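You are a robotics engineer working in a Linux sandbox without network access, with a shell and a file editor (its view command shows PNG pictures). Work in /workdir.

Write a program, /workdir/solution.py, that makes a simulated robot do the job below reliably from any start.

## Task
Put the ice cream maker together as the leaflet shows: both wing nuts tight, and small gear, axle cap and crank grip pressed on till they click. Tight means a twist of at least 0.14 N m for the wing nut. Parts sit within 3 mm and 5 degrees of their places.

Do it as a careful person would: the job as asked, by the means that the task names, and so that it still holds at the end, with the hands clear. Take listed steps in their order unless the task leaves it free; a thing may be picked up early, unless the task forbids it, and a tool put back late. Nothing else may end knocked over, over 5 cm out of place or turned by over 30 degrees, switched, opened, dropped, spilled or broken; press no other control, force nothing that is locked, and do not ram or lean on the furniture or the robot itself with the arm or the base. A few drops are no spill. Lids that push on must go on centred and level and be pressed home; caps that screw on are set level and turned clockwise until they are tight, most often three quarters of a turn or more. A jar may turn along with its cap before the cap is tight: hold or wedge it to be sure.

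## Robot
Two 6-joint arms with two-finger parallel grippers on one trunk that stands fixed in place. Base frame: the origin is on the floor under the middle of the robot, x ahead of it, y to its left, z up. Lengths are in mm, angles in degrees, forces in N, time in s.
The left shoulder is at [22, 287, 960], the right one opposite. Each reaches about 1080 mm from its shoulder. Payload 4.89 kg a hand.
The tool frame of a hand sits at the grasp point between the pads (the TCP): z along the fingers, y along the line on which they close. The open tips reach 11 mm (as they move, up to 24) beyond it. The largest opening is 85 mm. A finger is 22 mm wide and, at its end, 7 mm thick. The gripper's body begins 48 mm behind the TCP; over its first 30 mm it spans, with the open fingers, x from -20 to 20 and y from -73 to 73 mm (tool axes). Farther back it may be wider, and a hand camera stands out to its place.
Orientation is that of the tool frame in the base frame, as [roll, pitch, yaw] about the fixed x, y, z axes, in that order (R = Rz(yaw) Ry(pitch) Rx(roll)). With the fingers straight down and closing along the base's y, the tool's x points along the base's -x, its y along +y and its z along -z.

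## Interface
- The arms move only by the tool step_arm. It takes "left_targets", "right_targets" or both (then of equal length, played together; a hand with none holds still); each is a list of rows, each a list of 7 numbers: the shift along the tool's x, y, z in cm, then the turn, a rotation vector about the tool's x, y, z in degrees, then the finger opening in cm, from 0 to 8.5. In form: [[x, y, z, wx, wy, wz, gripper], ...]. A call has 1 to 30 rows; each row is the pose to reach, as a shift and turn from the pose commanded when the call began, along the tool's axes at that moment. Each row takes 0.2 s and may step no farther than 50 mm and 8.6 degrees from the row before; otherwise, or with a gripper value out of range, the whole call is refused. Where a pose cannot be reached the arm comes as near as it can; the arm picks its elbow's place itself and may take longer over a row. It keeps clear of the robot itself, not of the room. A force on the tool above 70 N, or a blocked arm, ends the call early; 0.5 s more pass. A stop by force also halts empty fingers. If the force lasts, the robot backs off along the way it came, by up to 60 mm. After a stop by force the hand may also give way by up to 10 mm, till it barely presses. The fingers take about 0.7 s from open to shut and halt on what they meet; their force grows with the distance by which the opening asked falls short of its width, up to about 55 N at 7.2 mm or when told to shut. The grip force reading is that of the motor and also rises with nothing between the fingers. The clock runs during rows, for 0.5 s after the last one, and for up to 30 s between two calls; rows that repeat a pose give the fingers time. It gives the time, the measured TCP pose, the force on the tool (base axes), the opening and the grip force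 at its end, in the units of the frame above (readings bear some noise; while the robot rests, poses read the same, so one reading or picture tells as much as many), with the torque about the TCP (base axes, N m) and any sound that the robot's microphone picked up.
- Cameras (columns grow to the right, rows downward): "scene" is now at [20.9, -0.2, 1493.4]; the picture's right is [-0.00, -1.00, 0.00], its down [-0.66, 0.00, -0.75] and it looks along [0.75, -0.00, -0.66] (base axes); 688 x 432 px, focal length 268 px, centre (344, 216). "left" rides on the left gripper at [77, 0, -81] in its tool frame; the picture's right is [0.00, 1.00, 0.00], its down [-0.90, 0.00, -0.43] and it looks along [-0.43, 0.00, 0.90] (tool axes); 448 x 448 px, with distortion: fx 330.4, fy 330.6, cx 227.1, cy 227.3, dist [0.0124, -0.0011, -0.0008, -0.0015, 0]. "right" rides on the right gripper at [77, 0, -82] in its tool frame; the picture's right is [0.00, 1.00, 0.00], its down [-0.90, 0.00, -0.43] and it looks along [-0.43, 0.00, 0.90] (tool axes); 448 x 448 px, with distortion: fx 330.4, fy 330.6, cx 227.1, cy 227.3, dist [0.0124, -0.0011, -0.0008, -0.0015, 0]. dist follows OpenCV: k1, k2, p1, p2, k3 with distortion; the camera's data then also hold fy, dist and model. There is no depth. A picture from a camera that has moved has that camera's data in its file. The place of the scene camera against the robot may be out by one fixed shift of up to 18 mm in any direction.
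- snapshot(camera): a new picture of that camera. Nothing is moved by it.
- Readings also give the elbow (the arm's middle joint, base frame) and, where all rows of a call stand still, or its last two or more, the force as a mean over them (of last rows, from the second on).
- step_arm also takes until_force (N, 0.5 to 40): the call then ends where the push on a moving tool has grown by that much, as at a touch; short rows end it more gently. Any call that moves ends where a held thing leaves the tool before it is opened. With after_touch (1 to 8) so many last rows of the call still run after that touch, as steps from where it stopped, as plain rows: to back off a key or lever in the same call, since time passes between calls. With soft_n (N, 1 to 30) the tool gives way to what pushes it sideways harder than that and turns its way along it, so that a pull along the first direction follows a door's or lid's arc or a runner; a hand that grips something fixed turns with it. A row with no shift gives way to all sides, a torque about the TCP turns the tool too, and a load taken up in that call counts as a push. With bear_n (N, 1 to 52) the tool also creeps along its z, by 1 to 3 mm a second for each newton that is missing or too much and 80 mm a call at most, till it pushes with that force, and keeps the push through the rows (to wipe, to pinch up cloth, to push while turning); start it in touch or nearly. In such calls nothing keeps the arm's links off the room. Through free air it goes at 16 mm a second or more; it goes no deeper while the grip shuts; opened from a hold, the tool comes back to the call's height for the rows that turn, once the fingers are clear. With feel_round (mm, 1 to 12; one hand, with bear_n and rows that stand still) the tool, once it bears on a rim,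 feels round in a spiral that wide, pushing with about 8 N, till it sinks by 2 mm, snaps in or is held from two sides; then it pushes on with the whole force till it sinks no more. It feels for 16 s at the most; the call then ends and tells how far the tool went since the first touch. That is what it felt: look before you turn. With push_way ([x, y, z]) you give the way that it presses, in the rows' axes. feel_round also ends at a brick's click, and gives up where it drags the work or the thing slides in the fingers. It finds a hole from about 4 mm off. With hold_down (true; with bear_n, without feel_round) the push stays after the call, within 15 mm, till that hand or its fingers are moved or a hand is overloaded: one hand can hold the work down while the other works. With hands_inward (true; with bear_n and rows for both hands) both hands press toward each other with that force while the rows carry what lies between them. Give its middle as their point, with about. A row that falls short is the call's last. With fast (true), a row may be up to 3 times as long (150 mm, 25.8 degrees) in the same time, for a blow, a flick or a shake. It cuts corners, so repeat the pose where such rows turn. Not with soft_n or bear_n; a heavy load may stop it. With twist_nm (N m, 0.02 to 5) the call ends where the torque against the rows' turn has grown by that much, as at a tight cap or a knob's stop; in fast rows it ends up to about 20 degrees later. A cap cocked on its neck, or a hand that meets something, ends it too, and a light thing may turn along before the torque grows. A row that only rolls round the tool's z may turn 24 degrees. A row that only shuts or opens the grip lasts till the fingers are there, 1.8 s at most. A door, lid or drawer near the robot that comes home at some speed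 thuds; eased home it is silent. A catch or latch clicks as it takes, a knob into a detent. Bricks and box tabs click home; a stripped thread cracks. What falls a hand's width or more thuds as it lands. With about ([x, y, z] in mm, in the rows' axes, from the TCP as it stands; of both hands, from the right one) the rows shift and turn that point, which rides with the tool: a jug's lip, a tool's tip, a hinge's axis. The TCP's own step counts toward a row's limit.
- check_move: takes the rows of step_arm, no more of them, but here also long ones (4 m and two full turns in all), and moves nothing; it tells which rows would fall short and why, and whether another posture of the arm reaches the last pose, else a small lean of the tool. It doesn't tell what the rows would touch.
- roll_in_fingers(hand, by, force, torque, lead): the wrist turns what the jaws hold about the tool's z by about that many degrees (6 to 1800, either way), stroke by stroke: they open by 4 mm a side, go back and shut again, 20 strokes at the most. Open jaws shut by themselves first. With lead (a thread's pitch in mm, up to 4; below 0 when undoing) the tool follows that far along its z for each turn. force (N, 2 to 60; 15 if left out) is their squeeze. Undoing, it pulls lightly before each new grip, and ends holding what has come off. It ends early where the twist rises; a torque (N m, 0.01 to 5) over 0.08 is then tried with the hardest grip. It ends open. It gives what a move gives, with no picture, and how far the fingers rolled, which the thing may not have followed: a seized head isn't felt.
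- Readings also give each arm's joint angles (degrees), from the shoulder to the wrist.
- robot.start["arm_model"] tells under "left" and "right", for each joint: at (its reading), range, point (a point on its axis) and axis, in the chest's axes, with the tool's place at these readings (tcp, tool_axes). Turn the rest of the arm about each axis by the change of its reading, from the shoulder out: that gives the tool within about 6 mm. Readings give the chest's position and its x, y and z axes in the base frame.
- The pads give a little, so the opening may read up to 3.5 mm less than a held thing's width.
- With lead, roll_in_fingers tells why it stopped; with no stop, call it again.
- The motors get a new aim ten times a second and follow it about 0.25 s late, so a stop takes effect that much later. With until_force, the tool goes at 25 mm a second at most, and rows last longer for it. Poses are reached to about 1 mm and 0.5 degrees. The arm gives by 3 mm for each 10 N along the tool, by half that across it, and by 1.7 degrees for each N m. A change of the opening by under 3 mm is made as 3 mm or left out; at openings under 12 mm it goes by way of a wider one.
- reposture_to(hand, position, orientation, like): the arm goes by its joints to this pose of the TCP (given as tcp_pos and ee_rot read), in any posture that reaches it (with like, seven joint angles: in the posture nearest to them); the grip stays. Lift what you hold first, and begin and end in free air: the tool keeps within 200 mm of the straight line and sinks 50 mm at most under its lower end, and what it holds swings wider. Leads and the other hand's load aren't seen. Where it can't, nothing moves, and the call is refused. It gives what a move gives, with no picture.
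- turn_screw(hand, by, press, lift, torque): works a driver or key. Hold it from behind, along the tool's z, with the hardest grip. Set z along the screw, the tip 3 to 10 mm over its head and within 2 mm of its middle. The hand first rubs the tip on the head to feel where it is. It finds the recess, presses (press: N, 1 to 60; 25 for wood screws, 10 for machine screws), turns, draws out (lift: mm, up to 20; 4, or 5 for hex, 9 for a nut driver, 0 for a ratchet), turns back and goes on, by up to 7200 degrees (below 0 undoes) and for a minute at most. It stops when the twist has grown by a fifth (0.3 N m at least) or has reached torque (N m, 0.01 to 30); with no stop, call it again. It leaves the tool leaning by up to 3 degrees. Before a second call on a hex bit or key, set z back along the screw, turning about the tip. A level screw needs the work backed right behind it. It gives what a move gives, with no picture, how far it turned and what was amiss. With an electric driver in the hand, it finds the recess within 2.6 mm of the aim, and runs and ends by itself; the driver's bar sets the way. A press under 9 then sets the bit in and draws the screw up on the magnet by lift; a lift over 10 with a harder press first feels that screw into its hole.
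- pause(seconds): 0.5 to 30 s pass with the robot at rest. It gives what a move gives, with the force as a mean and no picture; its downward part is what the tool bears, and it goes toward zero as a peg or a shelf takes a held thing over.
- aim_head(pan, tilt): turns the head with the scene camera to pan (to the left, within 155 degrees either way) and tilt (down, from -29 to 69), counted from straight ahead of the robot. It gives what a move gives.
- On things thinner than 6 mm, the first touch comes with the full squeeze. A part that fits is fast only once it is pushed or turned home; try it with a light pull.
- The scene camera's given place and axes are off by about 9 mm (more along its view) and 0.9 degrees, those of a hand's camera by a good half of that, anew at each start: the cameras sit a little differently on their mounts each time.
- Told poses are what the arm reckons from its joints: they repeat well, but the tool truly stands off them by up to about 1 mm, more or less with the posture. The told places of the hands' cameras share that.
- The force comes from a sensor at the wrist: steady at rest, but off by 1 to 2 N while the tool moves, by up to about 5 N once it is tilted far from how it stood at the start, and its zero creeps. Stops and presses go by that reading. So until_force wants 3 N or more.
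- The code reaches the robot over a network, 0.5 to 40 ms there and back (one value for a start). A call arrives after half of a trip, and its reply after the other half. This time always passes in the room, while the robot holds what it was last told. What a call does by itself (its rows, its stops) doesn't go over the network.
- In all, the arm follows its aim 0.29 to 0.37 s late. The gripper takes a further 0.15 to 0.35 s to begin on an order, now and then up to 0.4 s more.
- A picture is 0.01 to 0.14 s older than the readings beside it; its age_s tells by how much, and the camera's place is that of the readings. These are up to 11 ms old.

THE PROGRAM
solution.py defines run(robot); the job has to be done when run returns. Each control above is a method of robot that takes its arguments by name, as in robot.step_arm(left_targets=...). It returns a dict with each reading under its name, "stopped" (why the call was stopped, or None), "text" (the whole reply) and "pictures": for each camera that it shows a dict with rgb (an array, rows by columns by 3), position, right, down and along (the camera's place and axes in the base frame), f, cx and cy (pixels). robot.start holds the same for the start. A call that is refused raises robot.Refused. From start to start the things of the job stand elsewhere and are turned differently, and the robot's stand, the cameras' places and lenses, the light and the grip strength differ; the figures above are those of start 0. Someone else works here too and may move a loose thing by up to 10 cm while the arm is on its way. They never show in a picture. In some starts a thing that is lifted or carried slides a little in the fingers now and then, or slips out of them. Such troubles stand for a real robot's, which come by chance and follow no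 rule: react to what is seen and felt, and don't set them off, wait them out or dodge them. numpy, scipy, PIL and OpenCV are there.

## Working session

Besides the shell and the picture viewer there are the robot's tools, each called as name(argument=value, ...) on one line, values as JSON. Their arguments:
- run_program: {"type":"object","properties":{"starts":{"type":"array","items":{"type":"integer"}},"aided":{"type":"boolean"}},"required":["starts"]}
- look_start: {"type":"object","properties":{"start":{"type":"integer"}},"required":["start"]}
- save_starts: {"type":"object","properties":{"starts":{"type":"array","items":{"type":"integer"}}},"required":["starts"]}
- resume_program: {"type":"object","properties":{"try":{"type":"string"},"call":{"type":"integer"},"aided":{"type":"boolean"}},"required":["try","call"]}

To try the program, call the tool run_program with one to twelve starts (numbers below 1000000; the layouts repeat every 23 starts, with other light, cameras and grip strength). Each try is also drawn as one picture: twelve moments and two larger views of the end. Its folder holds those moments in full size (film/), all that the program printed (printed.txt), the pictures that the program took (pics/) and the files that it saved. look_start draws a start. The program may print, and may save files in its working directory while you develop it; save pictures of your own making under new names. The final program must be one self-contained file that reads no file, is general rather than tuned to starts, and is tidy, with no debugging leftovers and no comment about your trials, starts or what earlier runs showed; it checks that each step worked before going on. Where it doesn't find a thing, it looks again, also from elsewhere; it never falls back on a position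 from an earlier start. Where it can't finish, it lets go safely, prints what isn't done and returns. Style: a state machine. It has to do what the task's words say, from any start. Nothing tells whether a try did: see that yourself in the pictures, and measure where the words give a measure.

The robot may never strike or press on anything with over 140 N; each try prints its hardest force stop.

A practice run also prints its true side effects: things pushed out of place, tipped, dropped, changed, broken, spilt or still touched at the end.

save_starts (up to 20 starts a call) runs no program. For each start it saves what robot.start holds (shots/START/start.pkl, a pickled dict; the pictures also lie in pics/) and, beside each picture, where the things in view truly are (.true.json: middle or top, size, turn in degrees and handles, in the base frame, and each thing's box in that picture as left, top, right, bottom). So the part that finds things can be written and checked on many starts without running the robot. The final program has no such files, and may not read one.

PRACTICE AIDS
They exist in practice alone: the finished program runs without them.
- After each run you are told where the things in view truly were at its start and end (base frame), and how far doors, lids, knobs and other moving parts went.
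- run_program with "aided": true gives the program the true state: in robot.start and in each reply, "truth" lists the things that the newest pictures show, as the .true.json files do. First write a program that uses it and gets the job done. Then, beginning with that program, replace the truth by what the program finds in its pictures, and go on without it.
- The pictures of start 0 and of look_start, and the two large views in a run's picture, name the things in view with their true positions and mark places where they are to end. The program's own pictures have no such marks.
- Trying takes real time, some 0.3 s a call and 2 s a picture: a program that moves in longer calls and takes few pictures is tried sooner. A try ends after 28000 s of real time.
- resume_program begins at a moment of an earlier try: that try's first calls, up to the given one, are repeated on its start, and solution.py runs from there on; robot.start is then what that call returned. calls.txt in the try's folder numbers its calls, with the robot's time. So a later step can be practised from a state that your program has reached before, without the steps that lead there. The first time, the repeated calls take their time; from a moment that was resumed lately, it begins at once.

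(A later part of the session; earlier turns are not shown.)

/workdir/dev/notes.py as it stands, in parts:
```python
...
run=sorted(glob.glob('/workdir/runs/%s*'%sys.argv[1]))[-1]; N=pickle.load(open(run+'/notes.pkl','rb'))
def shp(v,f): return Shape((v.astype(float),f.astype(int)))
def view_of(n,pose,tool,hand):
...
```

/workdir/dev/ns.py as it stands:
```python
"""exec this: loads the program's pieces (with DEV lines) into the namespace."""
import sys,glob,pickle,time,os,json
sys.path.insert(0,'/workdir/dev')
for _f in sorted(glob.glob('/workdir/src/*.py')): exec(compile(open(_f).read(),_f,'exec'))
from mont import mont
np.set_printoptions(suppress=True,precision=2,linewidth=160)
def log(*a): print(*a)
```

```bash
cd /workdir && grep -v '^    \. ' runs/020_start27/log.txt | cut -c1-230 | head -190
```

```text
== find_table None call 0 time 0.0
== survey None call 0 time 0.0
calibrate [-3.6  6.4 -0.8] [-0.09  0.31 -0.01] [0.81 0.81 0.81 0.81 0.81 0.81 0.81 0.81 0.81 0.81 0.81 0.81 0.81 0.81 0.81]
calibrate [ 2.2 -4.4 -2.8] [ 0.   -0.1   0.18] [0.57 0.57 0.57 0.78 0.78 0.78 0.78 0.78 0.78 0.78 0.78 0.78 0.78 0.78 0.78]
found cover 1.03 [870.1 290.1 769.8] tilt 0.0 yaw 3.3 roll -0
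found wheel 0.91 [ 715.6 -180.1  774. ] tilt 0.0 yaw -0.0 roll -0
found bridge 0.88 [ 862.1 -230.5  786.3] tilt 0.6 yaw 0.2 roll 0
found dasher 0.86 [724.9 170.3 821. ] tilt 0.1 yaw -179.9 roll -0
found can 0.81 [836.9 172.3 798.1] tilt 0.1 yaw -1.7 roll -0
found tub 0.78 [840.8   0.1 824.2] tilt 0.1 yaw 179.9 roll -0
found cap 1.03 [ 680.4 -285.1  766.9] tilt 0.1 yaw -2.1 roll 0
found grip 1.01 [ 700.8 -329.3  769.9] tilt 83.4 yaw 88.1 roll 19
found spacer 0.98 [882.2 378.4 763.6] tilt 0.0 yaw 1.0 roll 0
found bush 0.9 [791.1 411.1 767.6] tilt 0.0 yaw 2.4 roll 0
found nut 0.9 [728.1  88.3 766. ] tilt 92.3 yaw -144.6 roll -1
found gear 0.85 [ 833.5 -382.2  764. ] tilt 0.0 yaw 36.3 roll -0
found nut 0.7 [644.4 173.1 768.1] tilt 0.0 yaw 129.1 roll 0
== choose None call 30 time 40.0
== look cream can call 30 time 40.0
look 0.72 [837.3 172.2 759. ] tilt 0.0 yaw 0.1 #0
    truth cream can [837.0, 172.0, 798.0] yaw 26.0 tilt 0 z [759.0, 837.0]; ice cream maker tub [840.0, 0.0, 824.0] yaw -90.0 tilt 0 z [759.0, 889.0]
== plan cream can call 35 time 77.9
plan [837.3 172.2 798.1] tilt 0.0 yaw 0.1 roll 0 0.66 left w 4.5 lean 15.97 to None
== pick cream can call 35 time 77.9
ready 0.59 of 0.5 [ 0.1 -0.   0. ] tilt 0.5 yaw 0.0 #1
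    truth cream can [837.0, 172.0, 798.0] yaw 26.0 tilt 0 z [759.0, 837.0]; ice cream maker tub [840.0, 0.0, 824.0] yaw -90.0 tilt 0 z [759.0, 889.0]
== line_up cream can call 41 time 88.0
held 0.39 moved [ 1.24 -1.29 -2.38] [ 1.45 -0.34  0.64] #2
    truth cream can [840.0, -1.0, 958.0] yaw 70.0 tilt 2 z [918.0, 999.0]; ice cream maker tub [840.0, 0.0, 824.0] yaw -90.0 tilt 0 z [759.0, 889.0]
machine 0.51 [839.5   0.5 759.1] tilt 0.0 yaw 0.4 #3
== insert cream can call 44 time 92.5
held 0.54 moved [-0.02 -0.39 -0.37] [-0.05 -0.01 -0.01] #4
    truth cream can [840.0, 0.0, 825.0] yaw 71.0 tilt 0 z [785.0, 864.0]; ice cream maker tub [840.0, 0.0, 824.0] yaw -90.0 tilt 0 z [759.0, 889.0]
machine 0.32 [839.1   1.  759.1] tilt 0.0 yaw 1.0 #5
peck 0 foot 13.6 gate 20
seated 13.5 of 12
== check cream can call 55 time 111.7
machine 0.57 [840.2   0.2 759.3] tilt 0.0 yaw 0.2 #6
check 0.74 off [ 0.24  0.25 -0.16] tilt 0.54 yaw 74.59 #7
    truth cream can [840.0, 0.0, 810.0] yaw 71.0 tilt 0 z [771.0, 849.0]; ice cream maker tub [840.0, 0.0, 824.0] yaw -90.0 tilt 0 z [759.0, 889.0]
== choose cream can call 60 time 118.1
== look dasher call 60 time 118.1
look 0.79 [724.5 170.1 760.4] tilt 0.2 yaw 179.9 #8
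    truth dasher [725.0, 170.0, 820.0] yaw -90.0 tilt 0 z [759.0, 880.0]; ice cream maker tub [840.0, 0.0, 824.0] yaw -90.0 tilt 0 z [759.0, 889.0]
== plan dasher call 64 time 124.1
plan [724.4 170.2 820.9] tilt 0.2 yaw 179.9 roll -0 1.08 left w 9.6 lean 15.86 to None
== pick dasher call 64 time 124.1
ready 0.54 of 0.62 [0.2 0.2 0. ] tilt 0.4 yaw -0.1 #9
    truth dasher [725.0, 170.0, 820.0] yaw -90.0 tilt 0 z [759.0, 880.0]; ice cream maker tub [840.0, 0.0, 824.0] yaw -90.0 tilt 0 z [759.0, 889.0]
== line_up dasher call 71 time 136.6
held 0.34 moved [-0.26 -0.4  -0.07] [-0.05 -0.07 -0.33] #10
    truth dasher [840.0, 0.0, 978.0] yaw 90.0 tilt 0 z [917.0, 1038.0]; ice cream maker tub [840.0, 0.0, 824.0] yaw -90.0 tilt 0 z [759.0, 889.0]
machine 0.59 [840.3   1.  759.3] tilt 0.0 yaw 0.1 #11
== insert dasher call 75 time 145.1
held 0.39 moved [-0.26  0.07 -0.1 ] [-0.   -0.08  0.18] #12
    truth dasher [839.0, 0.0, 916.0] yaw 90.0 tilt 0 z [855.0, 977.0]; ice cream maker tub [840.0, 0.0, 824.0] yaw -90.0 tilt 0 z [759.0, 889.0]
machine 0.57 [839.9   0.9 759.4] tilt 0.0 yaw 0.1 #13
  base can 0.59 [ 0.2  0.2 11.9] tilt 0.5 yaw 74.4 #14
peck 0 foot 26.15 gate 90
held 0.51 moved [-0.18 -0.14 -0.06] [-0.   -0.12 -0.27] #15
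    truth dasher [840.0, 0.0, 845.0] yaw 90.0 tilt 0 z [784.0, 906.0]; ice cream maker tub [840.0, 0.0, 824.0] yaw -90.0 tilt 0 z [759.0, 889.0]
machine 0.53 [840.3   1.1 759.4] tilt 0.0 yaw 0.2 #16
  base can 0.51 [ 0.3  0.2 11.9] tilt 0.5 yaw 74.4 #17
peck 0 foot 15.94 gate 20
seated 15.94 of 15
== check dasher call 89 time 167.9
machine 0.58 [840.   -0.1 759.4] tilt 0.0 yaw 0.1 #18
check 0.65 off [1.05 0.34 0.18] tilt 0.48 yaw -0.07 #19
    truth dasher [841.0, 1.0, 835.0] yaw 90.0 tilt 0 z [774.0, 895.0]; ice cream maker tub [840.0, 0.0, 824.0] yaw -90.0 tilt 0 z [759.0, 889.0]
== choose dasher call 93 time 175.4
== look can cover call 93 time 175.4
look 0.88 [870.3 290.2 759.1] tilt 0.1 yaw -2.8 #20
    truth can cover [870.0, 290.0, 770.0] yaw -90.0 tilt 0 z [759.0, 780.0]; ice cream maker tub [840.0, 0.0, 824.0] yaw -90.0 tilt 0 z [759.0, 889.0]
== plan can cover call 97 time 181.9
plan [870.3 290.2 769.8] tilt 0.1 yaw -2.8 roll -0 1.51 left w 23.6 lean 8.02 to None
== pick can cover call 97 time 181.9
ready 0.76 of 0.58 [ 0.1 -0.2  0.1] tilt 0.5 yaw 0.0 #21
    truth can cover [870.0, 290.0, 770.0] yaw -90.0 tilt 0 z [759.0, 780.0]; ice cream maker tub [840.0, 0.0, 824.0] yaw -90.0 tilt 0 z [759.0, 889.0]
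== line_up can cover call 103 time 192.5
held 0.46 moved [-0.35 -0.21 -0.08] [ 0.05 -0.26  0.04] #22
    truth can cover [840.0, 0.0, 928.0] yaw 19.0 tilt 1 z [917.0, 940.0]; ice cream maker tub [840.0, 0.0, 824.0] yaw -90.0 tilt 0 z [759.0, 889.0]
machine 0.49 [840.1   0.3 759.4] tilt 0.0 yaw 0.1 #23
== insert can cover call 107 time 199.2
held 0.55 moved [ 0.34 -0.01  0.07] [-0.04  0.51  0.02] #24
    truth can cover [840.0, 1.0, 913.0] yaw 19.0 tilt 1 z [901.0, 924.0]; ice cream maker tub [840.0, 0.0, 824.0] yaw -90.0 tilt 0 z [759.0, 889.0]
machine 0.48 [840.4  -0.2 759.4] tilt 0.0 yaw 0.0 #25
  base dasher 0.22 [ 0.   0.7 15.2] tilt 0.7 yaw 1.7 #26
peck 0 foot 97.3 gate 136
held 0.62 moved [-0.41 -0.36 -0.39] [ 0.07 -0.21  0.03] #27
    truth can cover [841.0, 0.0, 867.0] yaw 18.0 tilt 0 z [856.0, 878.0]; ice cream maker tub [840.0, 0.0, 824.0] yaw -90.0 tilt 0 z [759.0, 889.0]
machine 0.44 [840.4   0.9 759.3] tilt 0.0 yaw 0.2 #28
  base can 0.61 [-0.3  0.7 11.9] tilt 0.5 yaw 74.4 #29
peck 0 foot 84.24 gate 90
seated 84.24 of 84
== check can cover call 121 time 217.8
machine 0.58 [840.2   0.1 759.3] tilt 0.0 yaw -0.1 #30
check 0.65 off [-0.56  1.18  0.69] tilt 0.08 yaw 104.35 #31
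    truth can cover [839.0, 1.0, 854.0] yaw 19.0 tilt 0 z [843.0, 864.0]; ice cream maker tub [840.0, 0.0, 824.0] yaw -90.0 tilt 0 z [759.0, 889.0]
== choose can cover call 125 time 224.3
== look gear bridge call 125 time 224.3
look 0.88 [ 840.  -230.   767.4] tilt 0.4 yaw -0.1 #32
    truth gear bridge [862.0, -230.0, 786.0] yaw -90.0 tilt 0 z [767.0, 806.0]; ice cream maker tub [840.0, 0.0, 824.0] yaw -90.0 tilt 0 z [759.0, 889.0]
== plan gear bridge call 130 time 234.2
plan [ 861.7 -230.1  786.7] tilt 0.4 yaw -0.1 roll -0 1.2 right w 9.4 lean 23.99 to None
== pick gear bridge call 130 time 234.2
ready 0.55 of 0.57 [-0.1 -0.3  0. ] tilt 0.3 yaw 0.0 #33
    truth gear bridge [862.0, -230.0, 786.0] yaw -90.0 tilt 0 z [767.0, 806.0]; ice cream maker tub [840.0, 0.0, 824.0] yaw -90.0 tilt 0 z [759.0, 889.0]
== line_up gear bridge call 137 time 247.9
held 0.51 moved [ 0.21 -0.32 -0.21] [ 0.35  0.48 -0.09] #34
    truth gear bridge [861.0, 1.0, 937.0] yaw -89.0 tilt 0 z [917.0, 957.0]; ice cream maker tub [840.0, 0.0, 824.0] yaw -90.0 tilt 0 z [759.0, 889.0]
machine 0.45 [840.3   0.4 759.3] tilt 0.0 yaw -0.5 #35
== insert gear bridge call 140 time 251.9
held 0.52 moved [ 0.08 -0.38 -0.33] [ 0.21 -0.05  0.21] #36
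    truth gear bridge [862.0, 0.0, 916.0] yaw -90.0 tilt 1 z [895.0, 937.0]; ice cream maker tub [840.0, 0.0, 824.0] yaw -90.0 tilt 0 z [759.0, 889.0]
machine 0.42 [840.1   0.1 759.4] tilt 0.0 yaw -0.5 #37
peck 0 foot 107.87 gate 130
seated 107.87 of 108
== check gear bridge call 149 time 264.5
machine 0.53 [840.4   0.2 759.4] tilt 0.0 yaw -0.6 #38
check 0.55 off [-0.31 -0.34 -0.24] tilt 0.07 yaw -0.2 #39
    truth gear bridge [861.0, 0.0, 886.0] yaw -90.0 tilt 0 z [867.0, 906.0]; ice cream maker tub [840.0, 0.0, 824.0] yaw -90.0 tilt 0 z [759.0, 889.0]
== choose gear bridge call 153 time 271.1
== look left wing nut call 153 time 271.1
look 0.92 [734.5  82.4 766.1] tilt 90.3 yaw -145.1 #40
    truth wing nut [730.0, 89.0, 766.0] yaw -145.0 tilt 90 z [754.0, 777.0]; wing nut [644.0, 173.0, 768.0] yaw -49.0 tilt 0 z [759.0, 777.0]; ice cream maker tub [840.0, 0.0, 824.0] yaw -90.0 tilt 0 z [759.0, 889.0]
== plan left wing nut call 161 time 287.5
plan [729.4  89.7 766. ] tilt 90.3 yaw -145.1 roll 18 12.53 left w 9.2 lean 22.05 to [856.6 284.6 766. ] tilt 88.0 yaw -120.0
== pick left wing nut call 161 time 287.5
ready 0.58 of 0.6 [-0.3  0.1 -0.1] tilt 0.2 yaw -0.0 #41
    truth wing nut [730.0, 89.0, 766.0] yaw -145.0 tilt 90 z [754.0, 777.0]; wing nut [644.0, 173.0, 768.0] yaw -49.0 tilt 0 z [759.0, 777.0]; ice cream maker tub [840.0, 0.0, 824.0] yaw -90.0 tilt 0 z [759.0, 889.0]
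== set_down left wing nut call 167 time 305.5
set down [856.  284.7 766.4] tilt 88.2 yaw -120.0
== choose left wing nut call 172 time 315.0
== look left wing nut call 172 time 315.0
look 0.82 [856.4 287.3 766.2] tilt 90.0 yaw -118.0 #42
    truth wing nut [849.0, 291.0, 766.0] yaw -118.0 tilt 90 z [754.0, 777.0]; wing nut [644.0, 173.0, 768.0] yaw -49.0 tilt 0 z [759.0, 777.0]; ice cream maker tub [840.0, 0.0, 824.0] yaw -90.0 tilt 0 z [759.0, 889.0]
== plan left wing nut call 179 time 326.5
plan [848.5 291.5 766.2] tilt 90.0 yaw -118.0 roll 17 8.11 left w 9.2 lean 17.27 to [718.6 345.3 761.8] tilt 24.0 yaw 180.0
== pick left wing nut call 179 time 326.5
ready 0.55 of 0.55 [-0.1  0.1 -0.3] tilt 0.5 yaw -0.0 #43
    truth wing nut [849.0, 291.0, 766.0] yaw -118.0 tilt 90 z [754.0, 777.0]; wing nut [644.0, 173.0, 768.0] yaw -49.0 tilt 0 z [759.0, 777.0]; ice cream maker tub [840.0, 0.0, 824.0] yaw -90.0 tilt 0 z [759.0, 889.0]
== set_down left wing nut call 185 time 346.8
set down [718.1 345.6 773.7] tilt 23.8 yaw -179.9
== choose left wing nut call 191 time 358.3
== look left wing nut call 191 time 358.3
look 0.87 [713.5 344.9 759.3] tilt 0.0 yaw 19.5 #44
    truth wing nut [714.0, 345.0, 768.0] yaw -160.0 tilt 0 z [759.0, 777.0]; wing nut [644.0, 173.0, 768.0] yaw -49.0 tilt 0 z [759.0, 777.0]; ice cream maker tub [840.0, 0.0, 824.0] yaw -90.0 tilt 0 z [759.0, 889.0]
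== plan left wing nut call 199 time 372.6
plan [713.5 344.9 768.3] tilt 0.0 yaw 19.5 roll 0 1.42 left w 14 lean 0.02 to None
== pick left wing nut call 199 time 372.6
ready 0.63 of 0.58 [ 0.7 -0.1  0. ] tilt 0.1 yaw 0.1 #45
    truth wing nut [714.0, 345.0, 768.0] yaw -160.0 tilt 0 z [759.0, 777.0]; wing nut [644.0, 173.0, 768.0] yaw -49.0 tilt 0 z [759.0, 777.0]; ice cream maker tub [840.0, 0.0, 824.0] yaw -90.0 tilt 0 z [759.0, 889.0]
== line_up left wing nut call 206 time 387.4
held 0.57 moved [0.14 0.09 0.11] [-0.03 -0.06 -0.02] #46
    truth wing nut [840.0, 73.0, 926.0] yaw -166.0 tilt 1 z [917.0, 936.0]; wing nut [644.0, 173.0, 768.0] yaw -49.0 tilt 0 z [759.0, 777.0]; ice cream maker tub [840.0, 0.0, 824.0] yaw -90.0 tilt 0 z [759.0, 889.0]
machine 0.5 [840.2   0.8 759.3] tilt 0.0 yaw -0.4 #47
== insert left wing nut call 210 time 392.3
held 0.59 moved [-0.21 -0.06 -0.14] [ 0.   -0.08  0.03] #48
    truth wing nut [839.0, 74.0, 905.0] yaw -165.0 tilt 0 z [896.0, 914.0]; wing nut [644.0, 173.0, 768.0] yaw -49.0 tilt 0 z [759.0, 777.0]; ice cream maker tub [840.0, 0.0, 824.0] yaw -90.0 tilt 0 z [759.0, 889.0]
machine 0.49 [840.4   0.9 759.3] tilt 0.0 yaw -0.4 #49
  base bridge 0.57 [ -0.2  -0.4 107.8] tilt 0.1 yaw 0.4 #50
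peck 0 foot 128.91 gate 130
peck 1 foot 129.21 gate 130
peck 2 foot 129.41 gate 130
peck 3 foot 129.01 gate 130
peck 4 foot 129.81 gate 130
peck 5 foot 129.91 gate 130
peck 6 foot 129.41 gate 130
peck 7 foot 129.91 gate 130
peck 8 foot 129.71 gate 130
peck 9 foot 129.91 gate 130
peck 10 foot 129.81 gate 130
peck 11 foot 129.81 gate 130
peck 12 foot 129.81 gate 130
peck 13 foot 129.81 gate 130
peck 14 foot 129.81 gate 130
peck 15 foot 129.81 gate 130
peck 16 foot 129.81 gate 130
peck 17 foot 129.71 gate 130
peck 18 foot 129.71 gate 130
!! TROUBLE Trouble('the part finds no way in')
== recover left wing nut call 307 time 495.1
== set_down left wing nut call 308 time 497.5
set down [713.8 345.3 759.1] tilt 0.4 yaw 19.7
== choose left wing nut call 312 time 506.1
== look left wing nut call 312 time 506.1
look 0.84 [713.  345.4 759.4] tilt 0.0 yaw 20.0 #51
    truth wing nut [713.0, 345.0, 768.0] yaw -160.0 tilt 0 z [759.0, 777.0]; wing nut [644.0, 173.0, 768.0] yaw -49.0 tilt 0 z [759.0, 777.0]; ice cream maker tub [840.0, 0.0, 824.0] yaw -90.0 tilt 0 z [759.0, 889.0]
== plan left wing nut call 319 time 517.4
plan [713.  345.4 768.3] tilt 0.0 yaw 20.0 roll -0 1.84 left w 14 lean 0.01 to None
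```

View /workdir/runs/020_start27/film.png

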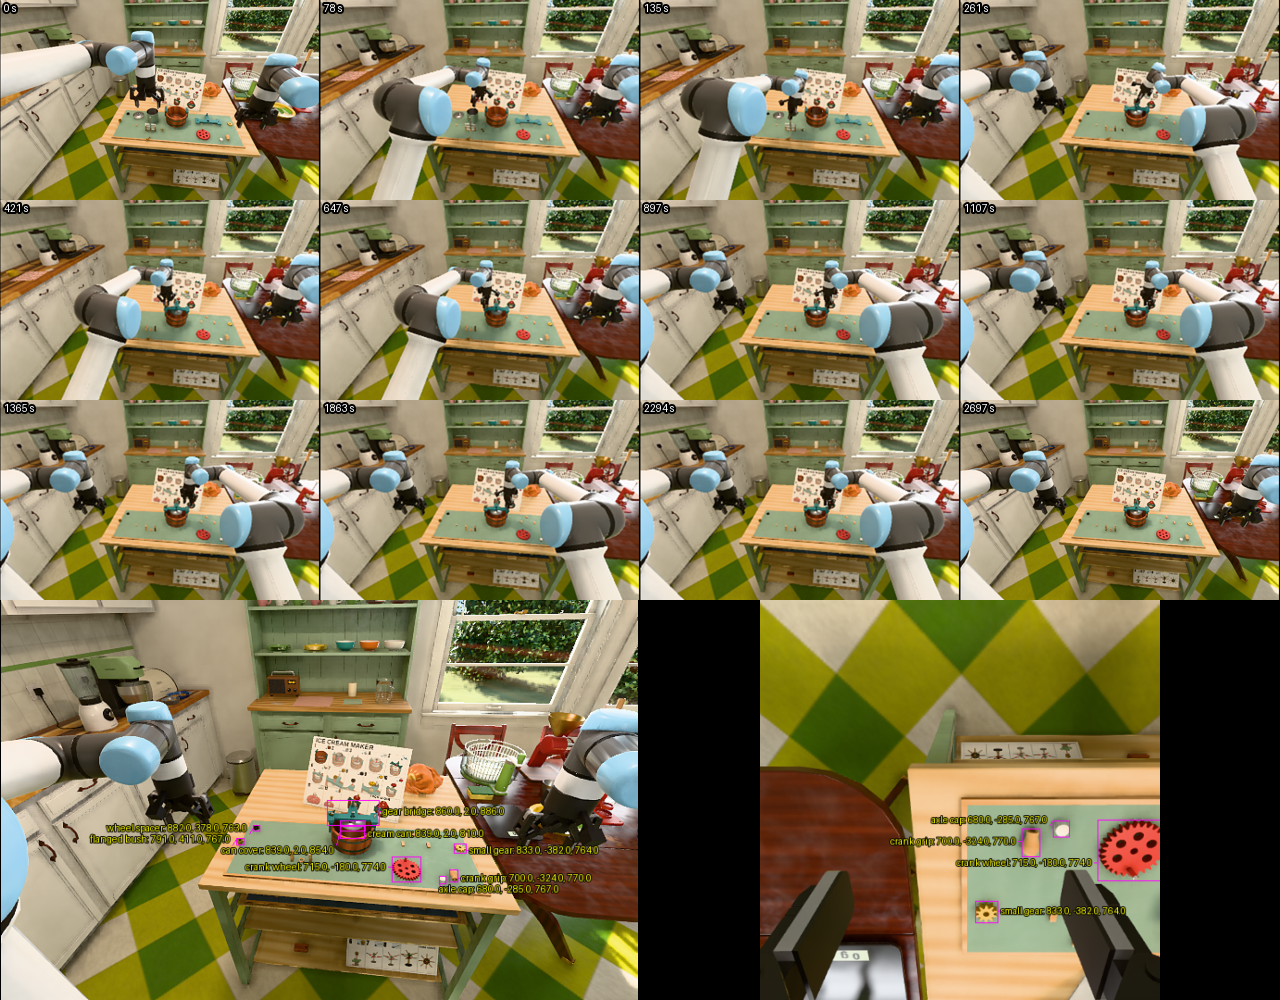

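```bash
cd /workdir; awk '/== insert left wing nut call 210/,/peck 6/' runs/020_start27/log.txt | cut -c1-200; grep -v '^    \. ' runs/020_start27/log.txt | cut -c1-200 | sed -n 191,330p
```

```text
== insert left wing nut call 210 time 392.3
    . 211 [393.5] l n1  p[840.0, 73.7, 942.7] F[-0.6, -0.2, 1.2] T[0.05, -0.09, -0.01] w14.1  
    . 212 [395.3] l n6 {'until_force': 5} p[840.0, 73.9, 921.4] F[-0.2, -0.3, 1.4] T[0.05, -0.05, 0.01] w14.1  
held 0.59 moved [-0.21 -0.06 -0.14] [ 0.   -0.08  0.03] #48
    truth wing nut [839.0, 74.0, 905.0] yaw -165.0 tilt 0 z [896.0, 914.0]; wing nut [644.0, 173.0, 768.0] yaw -49.0 tilt 0 z [759.0, 777.0]; ice cream maker tub [840.0, 0.0, 824.0] yaw -90.0 tilt 0 z
machine 0.49 [840.4   0.9 759.3] tilt 0.0 yaw -0.4 #49
  base bridge 0.57 [ -0.2  -0.4 107.8] tilt 0.1 yaw 0.4 #50
    . 214 [396.7] l n2  p[839.8, 74.4, 917.0] F[-0.8, -0.4, 1.0] T[0.08, -0.16, -0.03] w14.1  
    . 215 [397.7] l n2  p[840.8, 73.3, 917.0] F[-0.9, 0.0, 1.2] T[0.0, -0.15, -0.02] w14.1  
    . 216 [398.8] l n2  p[840.2, 74.0, 917.8] F[-0.7, -0.2, 1.0] T[0.03, -0.12, 0.0] w14.1  
    . 217 [400.2] l n7 {'until_force': 4} p[840.1, 73.8, 913.2] F[-0.7, 0.4, 1.2] T[-0.06, -0.12, -0.05] w14.1 in row 5 (left hand): the force on the tool changed by as much as was asked; the commande
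peck 0 foot 128.91 gate 130
    . 218 [401.1] l n1  p[840.2, 73.8, 917.2] F[-0.8, -0.1, 0.6] T[0.03, -0.12, -0.03] w14.1  
    . 219 [402.1] l n2  p[841.1, 73.9, 917.2] F[-0.5, -0.6, 1.0] T[0.09, -0.08, -0.01] w14.1  
    . 220 [403.1] l n2  p[841.1, 74.4, 917.6] F[-0.6, -0.2, 0.9] T[0.05, -0.12, -0.01] w14.1  
    . 221 [404.2] l n2  p[840.9, 74.9, 917.2] F[-0.5, -0.3, 1.0] T[0.07, -0.08, -0.02] w14.1  
    . 222 [405.6] l n6 {'until_force': 4} p[841.6, 74.2, 913.5] F[-0.7, -0.1, 1.2] T[0.0, -0.1, 0.01] w14.1 in row 4 (left hand): the force on the tool changed by as much as was asked; the commanded p
peck 1 foot 129.21 gate 130
    . 223 [406.4] l n1  p[841.7, 74.1, 917.9] F[-0.5, -0.3, 0.8] T[0.05, -0.11, -0.03] w14.1  
    . 224 [407.4] l n2  p[839.4, 73.6, 916.7] F[-0.4, -0.3, 0.9] T[0.05, -0.07, -0.01] w14.1  
    . 225 [408.5] l n2  p[838.2, 73.5, 917.5] F[-0.4, 0.3, 0.8] T[-0.02, -0.07, -0.02] w14.1  
    . 226 [409.5] l n2  p[839.5, 73.6, 917.2] F[-0.9, 0.2, 1.2] T[0.0, -0.15, -0.01] w14.1  
    . 227 [410.9] l n6 {'until_force': 4} p[839.6, 73.7, 913.7] F[0.0, -0.3, 1.7] T[0.06, -0.16, -0.01] w14.1 in row 4 (left hand): the force on the tool changed by as much as was asked; the commanded
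peck 2 foot 129.41 gate 130
    . 228 [411.7] l n1  p[839.7, 73.7, 917.7] F[-0.6, 0.1, 0.8] T[0.01, -0.08, -0.03] w14.1  
    . 229 [412.8] l n2  p[840.2, 75.1, 917.1] F[-1.0, -0.3, 0.8] T[0.07, -0.14, -0.02] w14.1  
    . 230 [413.8] l n2  p[840.3, 74.9, 917.2] F[-0.6, 0.1, 0.9] T[0.0, -0.12, -0.03] w14.1  
    . 231 [414.8] l n2  p[840.2, 75.0, 917.0] F[-0.7, -0.2, 0.8] T[0.04, -0.13, -0.01] w14.1  
    . 232 [416.1] l n6 {'until_force': 4} p[840.3, 74.8, 913.3] F[-0.9, -0.7, 1.6] T[0.0, -0.11, -0.02] w14.1 in row 4 (left hand): the force on the tool changed by as much as was asked; the commanded
peck 3 foot 129.01 gate 130
    . 233 [416.9] l n1  p[840.4, 74.8, 917.7] F[-0.8, 0.0, 0.7] T[0.02, -0.14, -0.04] w14.1  
    . 234 [418.0] l n2  p[840.6, 73.8, 917.7] F[-0.6, -0.1, 0.6] T[0.02, -0.09, -0.03] w14.1  
    . 235 [419.0] l n2  p[839.6, 72.6, 917.5] F[-0.6, 0.3, 0.7] T[-0.02, -0.1, -0.03] w14.1  
    . 236 [420.0] l n2  p[839.7, 72.9, 916.5] F[-0.2, -0.4, 0.6] T[0.08, -0.05, -0.02] w14.1  
    . 237 [421.4] l n6 {'until_force': 4} p[839.5, 72.6, 914.1] F[-0.8, 0.0, 2.3] T[0.02, -0.12, 0.01] w14.1 in row 4 (left hand): the force on the tool changed by as much as was asked; the commanded 
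peck 4 foot 129.81 gate 130
    . 238 [422.2] l n1  p[839.4, 72.6, 917.0] F[-0.4, 0.0, 1.1] T[0.01, -0.07, -0.03] w14.1  
    . 239 [423.2] l n2  p[839.4, 74.0, 917.1] F[-0.6, 0.1, 0.9] T[0.0, -0.11, 0.0] w14.1  
    . 240 [424.2] l n2  p[839.4, 75.1, 918.0] F[-0.6, 0.0, 0.9] T[0.04, -0.12, -0.03] w14.1  
    . 241 [425.3] l n2  p[839.1, 74.8, 916.9] F[-0.7, -0.4, 1.0] T[0.07, -0.12, -0.02] w14.1  
    . 242 [426.6] l n6 {'until_force': 4} p[839.3, 74.9, 914.2] F[-1.1, 0.0, 2.0] T[0.01, -0.13, -0.01] w14.1 in row 4 (left hand): the force on the tool changed by as much as was asked; the commanded
peck 5 foot 129.91 gate 130
    . 243 [427.5] l n1  p[839.2, 74.8, 917.4] F[-0.6, 0.0, 1.0] T[0.0, -0.09, -0.01] w14.1  
    . 244 [428.5] l n2  p[840.6, 73.0, 917.5] F[-0.4, 0.2, 0.9] T[-0.03, -0.05, -0.01] w14.1  
    . 245 [429.5] l n2  p[841.4, 72.9, 917.2] F[-0.6, -0.1, 1.2] T[0.01, -0.11, -0.02] w14.1  
    . 246 [430.6] l n2  p[840.9, 73.1, 916.5] F[-0.7, -0.1, 0.9] T[0.02, -0.14, -0.03] w14.1  
    . 247 [431.8] l n6 {'until_force': 4} p[840.9, 73.1, 913.7] F[-1.1, 0.2, 1.6] T[0.02, -0.12, 0.0] w14.1 in row 4 (left hand): the force on the tool changed by as much as was asked; the commanded p
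peck 6 foot 129.41 gate 130
== pick left wing nut call 319 time 517.4
ready 0.62 of 0.56 [ 0.2 -0.7 -0. ] tilt 0.1 yaw 0.5 #52
    truth wing nut [713.0, 345.0, 768.0] yaw -160.0 tilt 0 z [759.0, 777.0]; wing nut [644.0, 173.0, 768.0] yaw -49.0 tilt 0 z [759.0, 777.0]; ice cream maker tub [840.0, 0.0, 824.0] yaw -90.0 tilt 0 
== line_up left wing nut call 328 time 537.3
held 0.53 moved [ 0.15 -0.62  0.13] [0.08 0.04 0.51] #53
    truth wing nut [841.0, 74.0, 926.0] yaw -121.0 tilt 1 z [917.0, 935.0]; wing nut [644.0, 173.0, 768.0] yaw -49.0 tilt 0 z [759.0, 777.0]; ice cream maker tub [840.0, 0.0, 824.0] yaw -90.0 tilt 0 z
machine 0.51 [839.4   1.1 759.3] tilt 0.0 yaw -0.3 #54
== insert left wing nut call 331 time 541.4
held 0.55 moved [-0.03 -0.09 -0.01] [0.11 0.25 0.21] #55
    truth wing nut [839.0, 74.0, 905.0] yaw -120.0 tilt 0 z [896.0, 914.0]; wing nut [644.0, 173.0, 768.0] yaw -49.0 tilt 0 z [759.0, 777.0]; ice cream maker tub [840.0, 0.0, 824.0] yaw -90.0 tilt 0 z
machine 0.5 [839.3   0.9 759.3] tilt 0.0 yaw -0.1 #56
  base bridge 0.57 [ -0.4  -0.3 107.8] tilt 0.1 yaw 0.4 #57
peck 0 foot 129.32 gate 130
peck 1 foot 130.32 gate 130
peck 2 foot 123.72 gate 130
seated 123.72 of 123
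== screw left wing nut call 350 time 563.2
machine 0.54 [840.    2.4 759.3] tilt 0.0 yaw -0.2 #58
stroke 0 angle 94.75 twist 0.08
stroke 1 angle 95.15 twist 0.03
stroke 2 angle 95.25 twist 0.04
stroke 3 angle 95.35 twist 0.03
stroke 4 angle 95.35 twist 0.04
stroke 5 angle 95.05 twist 0.02
stroke 6 angle 95.05 twist 0.07
stroke 7 angle 94.65 twist 0.02
stroke 8 angle 95.35 twist 0.02
stroke 9 angle 94.95 twist 0.06
stroke 10 angle 95.45 twist 0.01
stroke 11 angle 95.05 twist 0.04
stroke 12 angle 33.15 twist 0.03
stroke 12 angle 36.75 twist 0.01
stroke 12 angle 39.95 twist 0.08
stroke 12 angle 43.35 twist 0.21
stroke 12 angle 46.65 twist 0.25
== check left wing nut call 387 time 700.9
machine 0.58 [839.3   2.4 759.4] tilt 0.0 yaw -0.0 #59
check 0.61 off [-0.23 -0.62 -0.2 ] tilt 0.31 yaw -36.86 #60
    truth wing nut [839.0, 75.0, 885.0] yaw 143.0 tilt 0 z [876.0, 894.0]; wing nut [644.0, 173.0, 768.0] yaw -49.0 tilt 0 z [759.0, 777.0]; ice cream maker tub [840.0, 2.0, 824.0] yaw -90.0 tilt 0 z 
== choose left wing nut call 391 time 706.3
== look right wing nut call 391 time 706.3
look 0.78 [643.5 173.5 760.2] tilt 1.4 yaw 130.1 #61
    truth wing nut [839.0, 75.0, 885.0] yaw 143.0 tilt 0 z [876.0, 894.0]; wing nut [644.0, 173.0, 768.0] yaw -49.0 tilt 0 z [759.0, 777.0]; ice cream maker tub [840.0, 2.0, 824.0] yaw -90.0 tilt 0 z 
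== plan right wing nut call 398 time 718.7
plan [643.6 173.4 769.1] tilt 1.4 yaw 130.1 roll 1 1.43 right w 14 lean 1.45 to None
== pick right wing nut call 398 time 718.7
ready 0.47 of 0.57 [0.6 0.3 0. ] tilt 0.1 yaw 0.4 #62
    truth wing nut [839.0, 75.0, 885.0] yaw 143.0 tilt 0 z [876.0, 894.0]; wing nut [644.0, 173.0, 768.0] yaw -49.0 tilt 0 z [759.0, 777.0]; ice cream maker tub [840.0, 2.0, 824.0] yaw -90.0 tilt 0 z 
== line_up right wing nut call 405 time 738.2
held 0.59 moved [-3.41  0.14  3.91] [0.03 0.72 0.1 ] #63
    truth wing nut [839.0, 75.0, 885.0] yaw 143.0 tilt 0 z [876.0, 894.0]; wing nut [839.0, -70.0, 926.0] yaw -45.0 tilt 1 z [917.0, 935.0]; ice cream maker tub [840.0, 2.0, 824.0] yaw -90.0 tilt 0 z 
machine 0.47 [839.8   2.1 759.4] tilt 0.0 yaw -0.5 #64
== insert right wing nut call 409 time 743.4
held 0.61 moved [-0.06 -0.28 -0.09] [-0.02  0.04  0.12] #65
    truth wing nut [839.0, 75.0, 885.0] yaw 143.0 tilt 0 z [876.0, 894.0]; wing nut [837.0, -69.0, 908.0] yaw -45.0 tilt 2 z [899.0, 918.0]; ice cream maker tub [840.0, 2.0, 824.0] yaw -90.0 tilt 0 z 
machine 0.41 [839.6   2.  759.5] tilt 0.0 yaw -0.3 #66
  base bridge 0.61 [ -0.3  -0.3 107.8] tilt 0.1 yaw 0.3 #67
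peck 0 foot 126.7 gate 130
seated 126.69 of 123
== screw right wing nut call 420 time 757.1
machine 0.43 [840.7   2.9 759.5] tilt 0.0 yaw -0.2 #68
stroke 0 angle 95.08 twist 0.0
stroke 1 angle 95.28 twist 0.0
stroke 2 angle 95.48 twist 0.01
stroke 3 angle 95.58 twist 0.0
stroke 4 angle 95.18 twist -0.01
stroke 5 angle 95.08 twist -0.02
stroke 6 angle 95.28 twist 0.0
stroke 7 angle 95.28 twist -0.01
stroke 8 angle 95.58 twist 0.02
stroke 9 angle 95.08 twist -0.02
stroke 10 angle 95.18 twist 0.01
stroke 11 angle 95.68 twist 0.0
stroke 12 angle 95.38 twist 0.02
stroke 13 angle 95.18 twist -0.01
stroke 14 angle 94.88 twist 0.0
stroke 15 angle 95.58 twist 0.0
stroke 16 angle 94.98 twist 0.01
stroke 17 angle 95.28 twist 0.02
== check right wing nut call 466 time 902.1
machine 0.49 [840.6   2.3 759.5] tilt 0.0 yaw -0.1 #69
check 0.1 off [-2.88 -6.05  7.47] tilt 2.64 yaw -71.17 #70
    truth wing nut [839.0, 75.0, 885.0] yaw 143.0 tilt 0 z [876.0, 894.0]; wing nut [814.0, -49.0, 780.0] yaw 138.0 tilt 0 z [771.0, 789.0]; ice cream maker tub [840.0, 2.0, 824.0] yaw -90.0 tilt 0 z 
!! TROUBLE Trouble('the part is not fast')
== recover right wing nut call 470 time 907.2
== choose right wing nut call 471 time 910.2
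== screw right wing nut call 471 time 910.2
machine 0.43 [840.6   2.9 759.6] tilt 0.0 yaw -0.1 #71
stroke 0 angle 95.06 twist -0.02
stroke 1 angle 95.36 twist 0.0
stroke 2 angle 95.16 twist 0.01
stroke 3 angle 95.36 twist 0.0
stroke 4 angle 94.96 twist -0.01
stroke 5 angle 95.16 twist -0.01
stroke 6 angle 95.16 twist -0.02
stroke 7 angle 95.06 twist 0.0
stroke 8 angle 95.46 twist 0.0
stroke 9 angle 95.16 twist 0.01
stroke 10 angle 95.16 twist -0.01
stroke 11 angle 95.36 twist 0.0
stroke 12 angle 95.46 twist -0.02
stroke 13 angle 94.86 twist -0.01
stroke 14 angle 95.36 twist -0.01
stroke 15 angle 95.06 twist 0.02
stroke 16 angle 95.26 twist -0.02
stroke 17 angle 95.16 twist 0.01
== check right wing nut call 516 time 1051.5
machine 0.5 [840.6   2.4 759.7] tilt 0.0 yaw -0.2 #72
check 0.08 off [ 3.25 -0.42 10.4 ] tilt 3.38 yaw -89.93 #73
    truth wing nut [839.0, 75.0, 885.0] yaw 143.0 tilt 0 z [876.0, 894.0]; wing nut [814.0, -49.0, 780.0] yaw 138.0 tilt 0 z [771.0, 789.0]; ice cream maker tub [840.0, 2.0, 824.0] yaw -90.0 tilt 0 z 
!! TROUBLE Trouble('the part is not fast')
== recover right wing nut call 520 time 1056.5
== choose right wing nut call 521 time 1059.5
== screw right wing nut call 521 time 1059.5
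machine 0.43 [840.6   2.8 759.7] tilt 0.0 yaw -0.2 #74
stroke 0 angle 95.17 twist 0.0
stroke 1 angle 95.37 twist -0.01
stroke 2 angle 95.37 twist -0.01
stroke 3 angle 95.47 twist 0.01
stroke 4 angle 95.17 twist -0.02
stroke 5 angle 95.27 twist -0.01
stroke 6 angle 95.37 twist 0.0
stroke 7 angle 95.57 twist -0.02
stroke 8 angle 95.37 twist 0.01
stroke 9 angle 95.17 twist 0.0
stroke 10 angle 95.07 twist -0.01
stroke 11 angle 95.17 twist -0.01
stroke 12 angle 95.27 twist 0.0
stroke 13 angle 95.17 twist 0.0
stroke 14 angle 95.37 twist 0.01
stroke 15 angle 95.27 twist 0.0
stroke 16 angle 95.67 twist -0.03
stroke 17 angle 94.97 twist 0.01
== check right wing nut call 567 time 1202.4
machine 0.49 [840.4   2.  759.8] tilt 0.0 yaw -0.2 #75
check 0.11 off [-2.53 -5.61  7.38] tilt 1.72 yaw -71.03 #76
    truth wing nut [839.0, 75.0, 885.0] yaw 143.0 tilt 0 z [876.0, 894.0]; wing nut [814.0, -49.0, 780.0] yaw 138.0 tilt 0 z [771.0, 789.0]; ice cream maker tub [840.0, 2.0, 824.0] yaw -90.0 tilt 0 z 
!! TROUBLE Trouble('the part is not fast')
== recover right wing nut call 571 time 1207.4
== choose right wing nut call 572 time 1210.4
```

```bash
cd /workdir && python3 dev/notes.py 020 46 48 63 65 49 50 66 67 && awk '/== insert left wing nut call 331/,/stroke 1 /' runs/020_start27/log.txt | cut -c1-170;  awk '/== insert right wing nut call 409/,/stroke 0 /' runs/020_start27/log.txt | cut -c1-170; awk '/stroke 11 angle 95.05/,/== check/' runs/020_start27/log.txt | head -14 | cut -c1-250
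```

```text
== insert right wing nut call 409 time 743.4
    . 410 [744.6] r n1  p[836.4, -69.2, 942.2] F[-0.2, 0.4, 1.2] T[-0.04, -0.03, -0.01] w14.1  
    . 411 [746.2] r n5 {'until_force': 5} p[836.4, -68.7, 925.0] F[-0.5, 0.8, 0.7] T[-0.12, -0.08, 0.01] w14.1  
held 0.61 moved [-0.06 -0.28 -0.09] [-0.02  0.04  0.12] #65
    truth wing nut [839.0, 75.0, 885.0] yaw 143.0 tilt 0 z [876.0, 894.0]; wing nut [837.0, -69.0, 908.0] yaw -45.0 tilt 2 z [899.0, 918.0]; ice cream maker tub [840.0, 2
machine 0.41 [839.6   2.  759.5] tilt 0.0 yaw -0.3 #66
  base bridge 0.61 [ -0.3  -0.3 107.8] tilt 0.1 yaw 0.3 #67
    . 413 [747.5] r n2  p[836.3, -68.8, 921.1] F[0.0, 0.3, 1.1] T[-0.05, -0.01, 0.0] w14.1  
    . 414 [748.6] r n2  p[836.1, -67.9, 921.2] F[0.0, -0.2, 0.9] T[0.04, -0.01, 0.0] w14.1  
    . 415 [749.6] r n2  p[836.4, -68.8, 921.0] F[-0.2, 0.2, 0.8] T[-0.02, -0.03, 0.0] w14.1  
    . 416 [751.2] r n6 {'until_force': 4} p[836.1, -69.1, 914.8] F[-0.2, 0.1, 1.7] T[0.01, -0.04, 0.0] w14.1 in row 5 (right hand): the force on the tool changed by as mu
peck 0 foot 126.7 gate 130
    . 417 [752.5] r n4 {'until_force': 6} p[836.1, -69.1, 914.8] F[-0.5, 0.6, 2.0] T[-0.05, -0.07, 0.0] w14.1 in row 4 (right hand): the force on the tool changed by as m
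    . 418 [754.0] r n4 {'until_force': 10} p[836.0, -69.1, 914.8] F[-1.0, 0.6, 2.6] T[-0.07, -0.05, -0.01] w14.1 in row 4 (right hand): the force on the tool changed by a
seated 126.69 of 123
    . 419 [755.4] r n2  p[836.0, -69.1, 914.7] F[-0.4, 0.5, 1.3] T[-0.07, -0.06, 0.0] w24.8  
    . 420 [757.1] r n5  p[835.3, -68.3, 974.7] F[-0.4, -0.2, 0.6] T[0.05, -0.04, -0.01] w24.8  
== screw right wing nut call 420 time 757.1
    . 421 [761.4] r n18  p[838.4, -70.7, 950.8] F[-0.7, -0.2, 1.0] T[0.03, -0.09, -0.01] w44.8  
    . 422 [763.8] r n9  p[839.0, -71.7, 942.1] F[0.6, 0.3, 0.8] T[-0.04, 0.11, 0.0] w44.8  
machine 0.43 [840.7   2.9 759.5] tilt 0.0 yaw -0.2 #68
    . 424 [765.1] r n2  p[840.6, -71.3, 928.5] F[-0.5, 0.3, 2.1] T[-0.03, -0.06, 0.01] w44.8  
    . 425 [767.1] r n7 {'until_force': 5} p[841.0, -71.1, 907.7] F[-0.9, -0.2, 1.1] T[0.04, -0.12, -0.01] w44.8  
    . 426 [768.1] r n2  p[839.8, -70.7, 906.7] F[0.2, 0.5, 1.5] T[-0.08, 0.05, -0.01] w44.8  
    . 427 [769.2] r n2  p[840.9, -71.4, 907.4] F[-1.5, 0.4, 1.5] T[-0.05, -0.21, 0.01] w44.8  
    . 428 [770.2] r n2  p[841.0, -70.5, 907.7] F[-1.0, 0.7, 0.5] T[-0.09, -0.14, 0.0] w44.8  
    . 429 [773.8] r n10 {'twist_nm': 0.1} p[840.7, -70.6, 907.6] F[-0.7, 0.5, 0.7] T[-0.05, -0.08, 0.0] w16.6  
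stroke 0 angle 95.08 twist 0.0
stroke 11 angle 95.05 twist 0.04
    . 380 [687.8] l n9  p[839.5, 75.6, 907.1] F[-0.9, 0.0, 1.6] T[0.01, -0.15, -0.03] w44.8  
    . 381 [693.9] l n22 {'twist_nm': 0.1} p[839.2, 75.1, 907.3] F[-0.8, 0.5, 2.3] T[-0.06, -0.15, 0.0] w16.6 in row 17 (left hand): the torque grew by the amount asked; the commanded pose is now the measured one 
stroke 12 angle 33.15 twist 0.03
    . 382 [694.9] l n2  p[839.3, 75.1, 907.3] F[-0.8, 0.5, 1.8] T[-0.06, -0.13, -0.02] w16.6  
stroke 12 angle 36.75 twist 0.01
    . 383 [696.0] l n2  p[839.3, 75.2, 907.3] F[-0.4, 0.7, 1.7] T[-0.03, -0.09, 0.05] w17.0  
stroke 12 angle 39.95 twist 0.08
    . 384 [697.0] l n2  p[839.3, 75.2, 907.3] F[-0.9, 0.7, 2.0] T[-0.06, -0.09, 0.18] w18.1  
stroke 12 angle 43.35 twist 0.21
    . 385 [698.0] l n2  p[839.4, 75.2, 907.3] F[-0.6, 0.4, 1.6] T[0.0, -0.11, 0.22] w18.5  
stroke 12 angle 46.65 twist 0.25
    . 386 [699.5] l n2  p[839.4, 75.2, 907.4] F[-0.4, 0.4, 1.6] T[-0.01, -0.08, -0.02] w44.8  
    . 387 [700.9] l n4  p[839.1, 75.5, 942.6] F[-0.5, 0.1, 1.6] T[0.02, -0.08, -0.04] w44.8  Traceback (most recent call last):
  File "/workdir/dev/notes.py", line 25, in <module>
    im=draw(view_of(*vw),[(shp(v,f),p) for v,f,p in items],S); cv2.putText(im,'%s %s c%d'%(k,tag,vw[0][0]),(4,16),0,.55,(0,255,255),1); ims.append(im)
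            ~~~~~~~^^^^^
  File "/workdir/dev/notes.py", line 6, in view_of
    f='%s/pics/%03d_%s'%(run,n[0],n[1]); j=json.load(open(f+'.json')); j=j.get('camera',j)
                                                     ~~~~^^^^^^^^^^^
FileNotFoundError: [Errno 2] No such file or directory: '/workdir/runs/020_start27/pics/409_right.json'
```

View /tmp/n.png

```text
The path /tmp/n.png does not exist. Please provide a valid path.
```

```bash
cd /workdir && ls runs/020_start27/pics | grep png | tr '\n' ' '; du -sh runs/020_start27
```

```text
000_left.png 000_right.png 000_scene.png 003_left.png 006_left.png 008_left.png 010_left.png 013_left.png 015_left.png 018_left.png 022_right.png 024_right.png 026_right.png 029_right.png 031_right.png 034_right.png 036_right.png 040_left.png 043_left.png 045_left.png 054_left.png 058_left.png 071_left.png 074_left.png 076_left.png 078_left.png 081_left.png 092_left.png 095_left.png 1023_right.png 1025_right.png 1028_right.png 102_left.png 1071_right.png 1073_right.png 1077_right.png 111_left.png 1120_right.png 1122_right.png 113_left.png 116_left.png 118_left.png 120_left.png 130_left.png 133_left.png 138_left.png 148_left.png 150_left.png 153_right.png 156_right.png 158_right.png 167_right.png 170_right.png 179_right.png 181_right.png 185_left.png 187_left.png 190_left.png 194_left.png 205_left.png 207_left.png 210_left.png 213_left.png 227_left.png 229_left.png 232_left.png 235_left.png 244_left.png 247_left.png 353_left.png 355_left.png 358_left.png 362_left.png 371_left.png 374_left.png 394_left.png 434_left.png 436_left.png 438_left.png 440_left.png 443_left.png 447_right.png 455_right.png 458_right.png 469_right.png 518_right.png 520_right.png 523_right.png 571_right.png 573_right.png 576_right.png 624_right.png 626_right.png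 629_right.png 676_right.png 678_right.png 681_right.png 726_right.png 728_right.png 731_right.png 776_right.png 778_right.png 781_right.png 827_right.png 829_right.png 832_right.png 875_right.png 877_right.png 880_right.png 927_right.png 929_right.png 932_right.png 975_right.png 977_right.png 980_right.png 42M	runs/020_start27
```

```bash
cd /workdir && grep snapshot runs/020_start27/calls.txt | awk '{printf "%s ",$1}'; echo; python3 - <<'E'
p='dev/notes.py'; s=open(p).read()
s=s.replace("f='%s/pics/%03d_%s'%(run,n[0],n[1]);","f=PIC[n[0]][:-4];")
s=s.replace("def shp(","PIC=dict(zip([int(l.split()[0]) for l in open(run+'/calls.txt') if 'snapshot' in l],sorted([f for f in glob.glob(run+'/pics/*.png') if '/000_' not in f],key=lambda f:int(os.path.basename(f).split('_')[0]))))\ndef shp(")
open(p,'w').write(s)
E
python3 dev/notes.py 020 46 48 63 65 49 50 66 67
```

```text
3 5 7 9 11 13 15 18 20 22 24 26 28 30 33 35 37 44 47 58 60 62 64 66 75 78 83 91 93 95 97 99 107 110 115 123 125 128 130 132 140 143 151 153 156 158 161 164 174 176 179 181 194 196 199 201 210 213 314 316 319 322 331 334 353 389 391 393 395 398 401 409 412 423 468 470 473 518 520 523 569 571 574 619 621 624 667 669 672 715 717 720 764 766 769 811 813 816 861 863 866 908 910 913 955 957 960 1002 1004 1007 1049 1051 
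```

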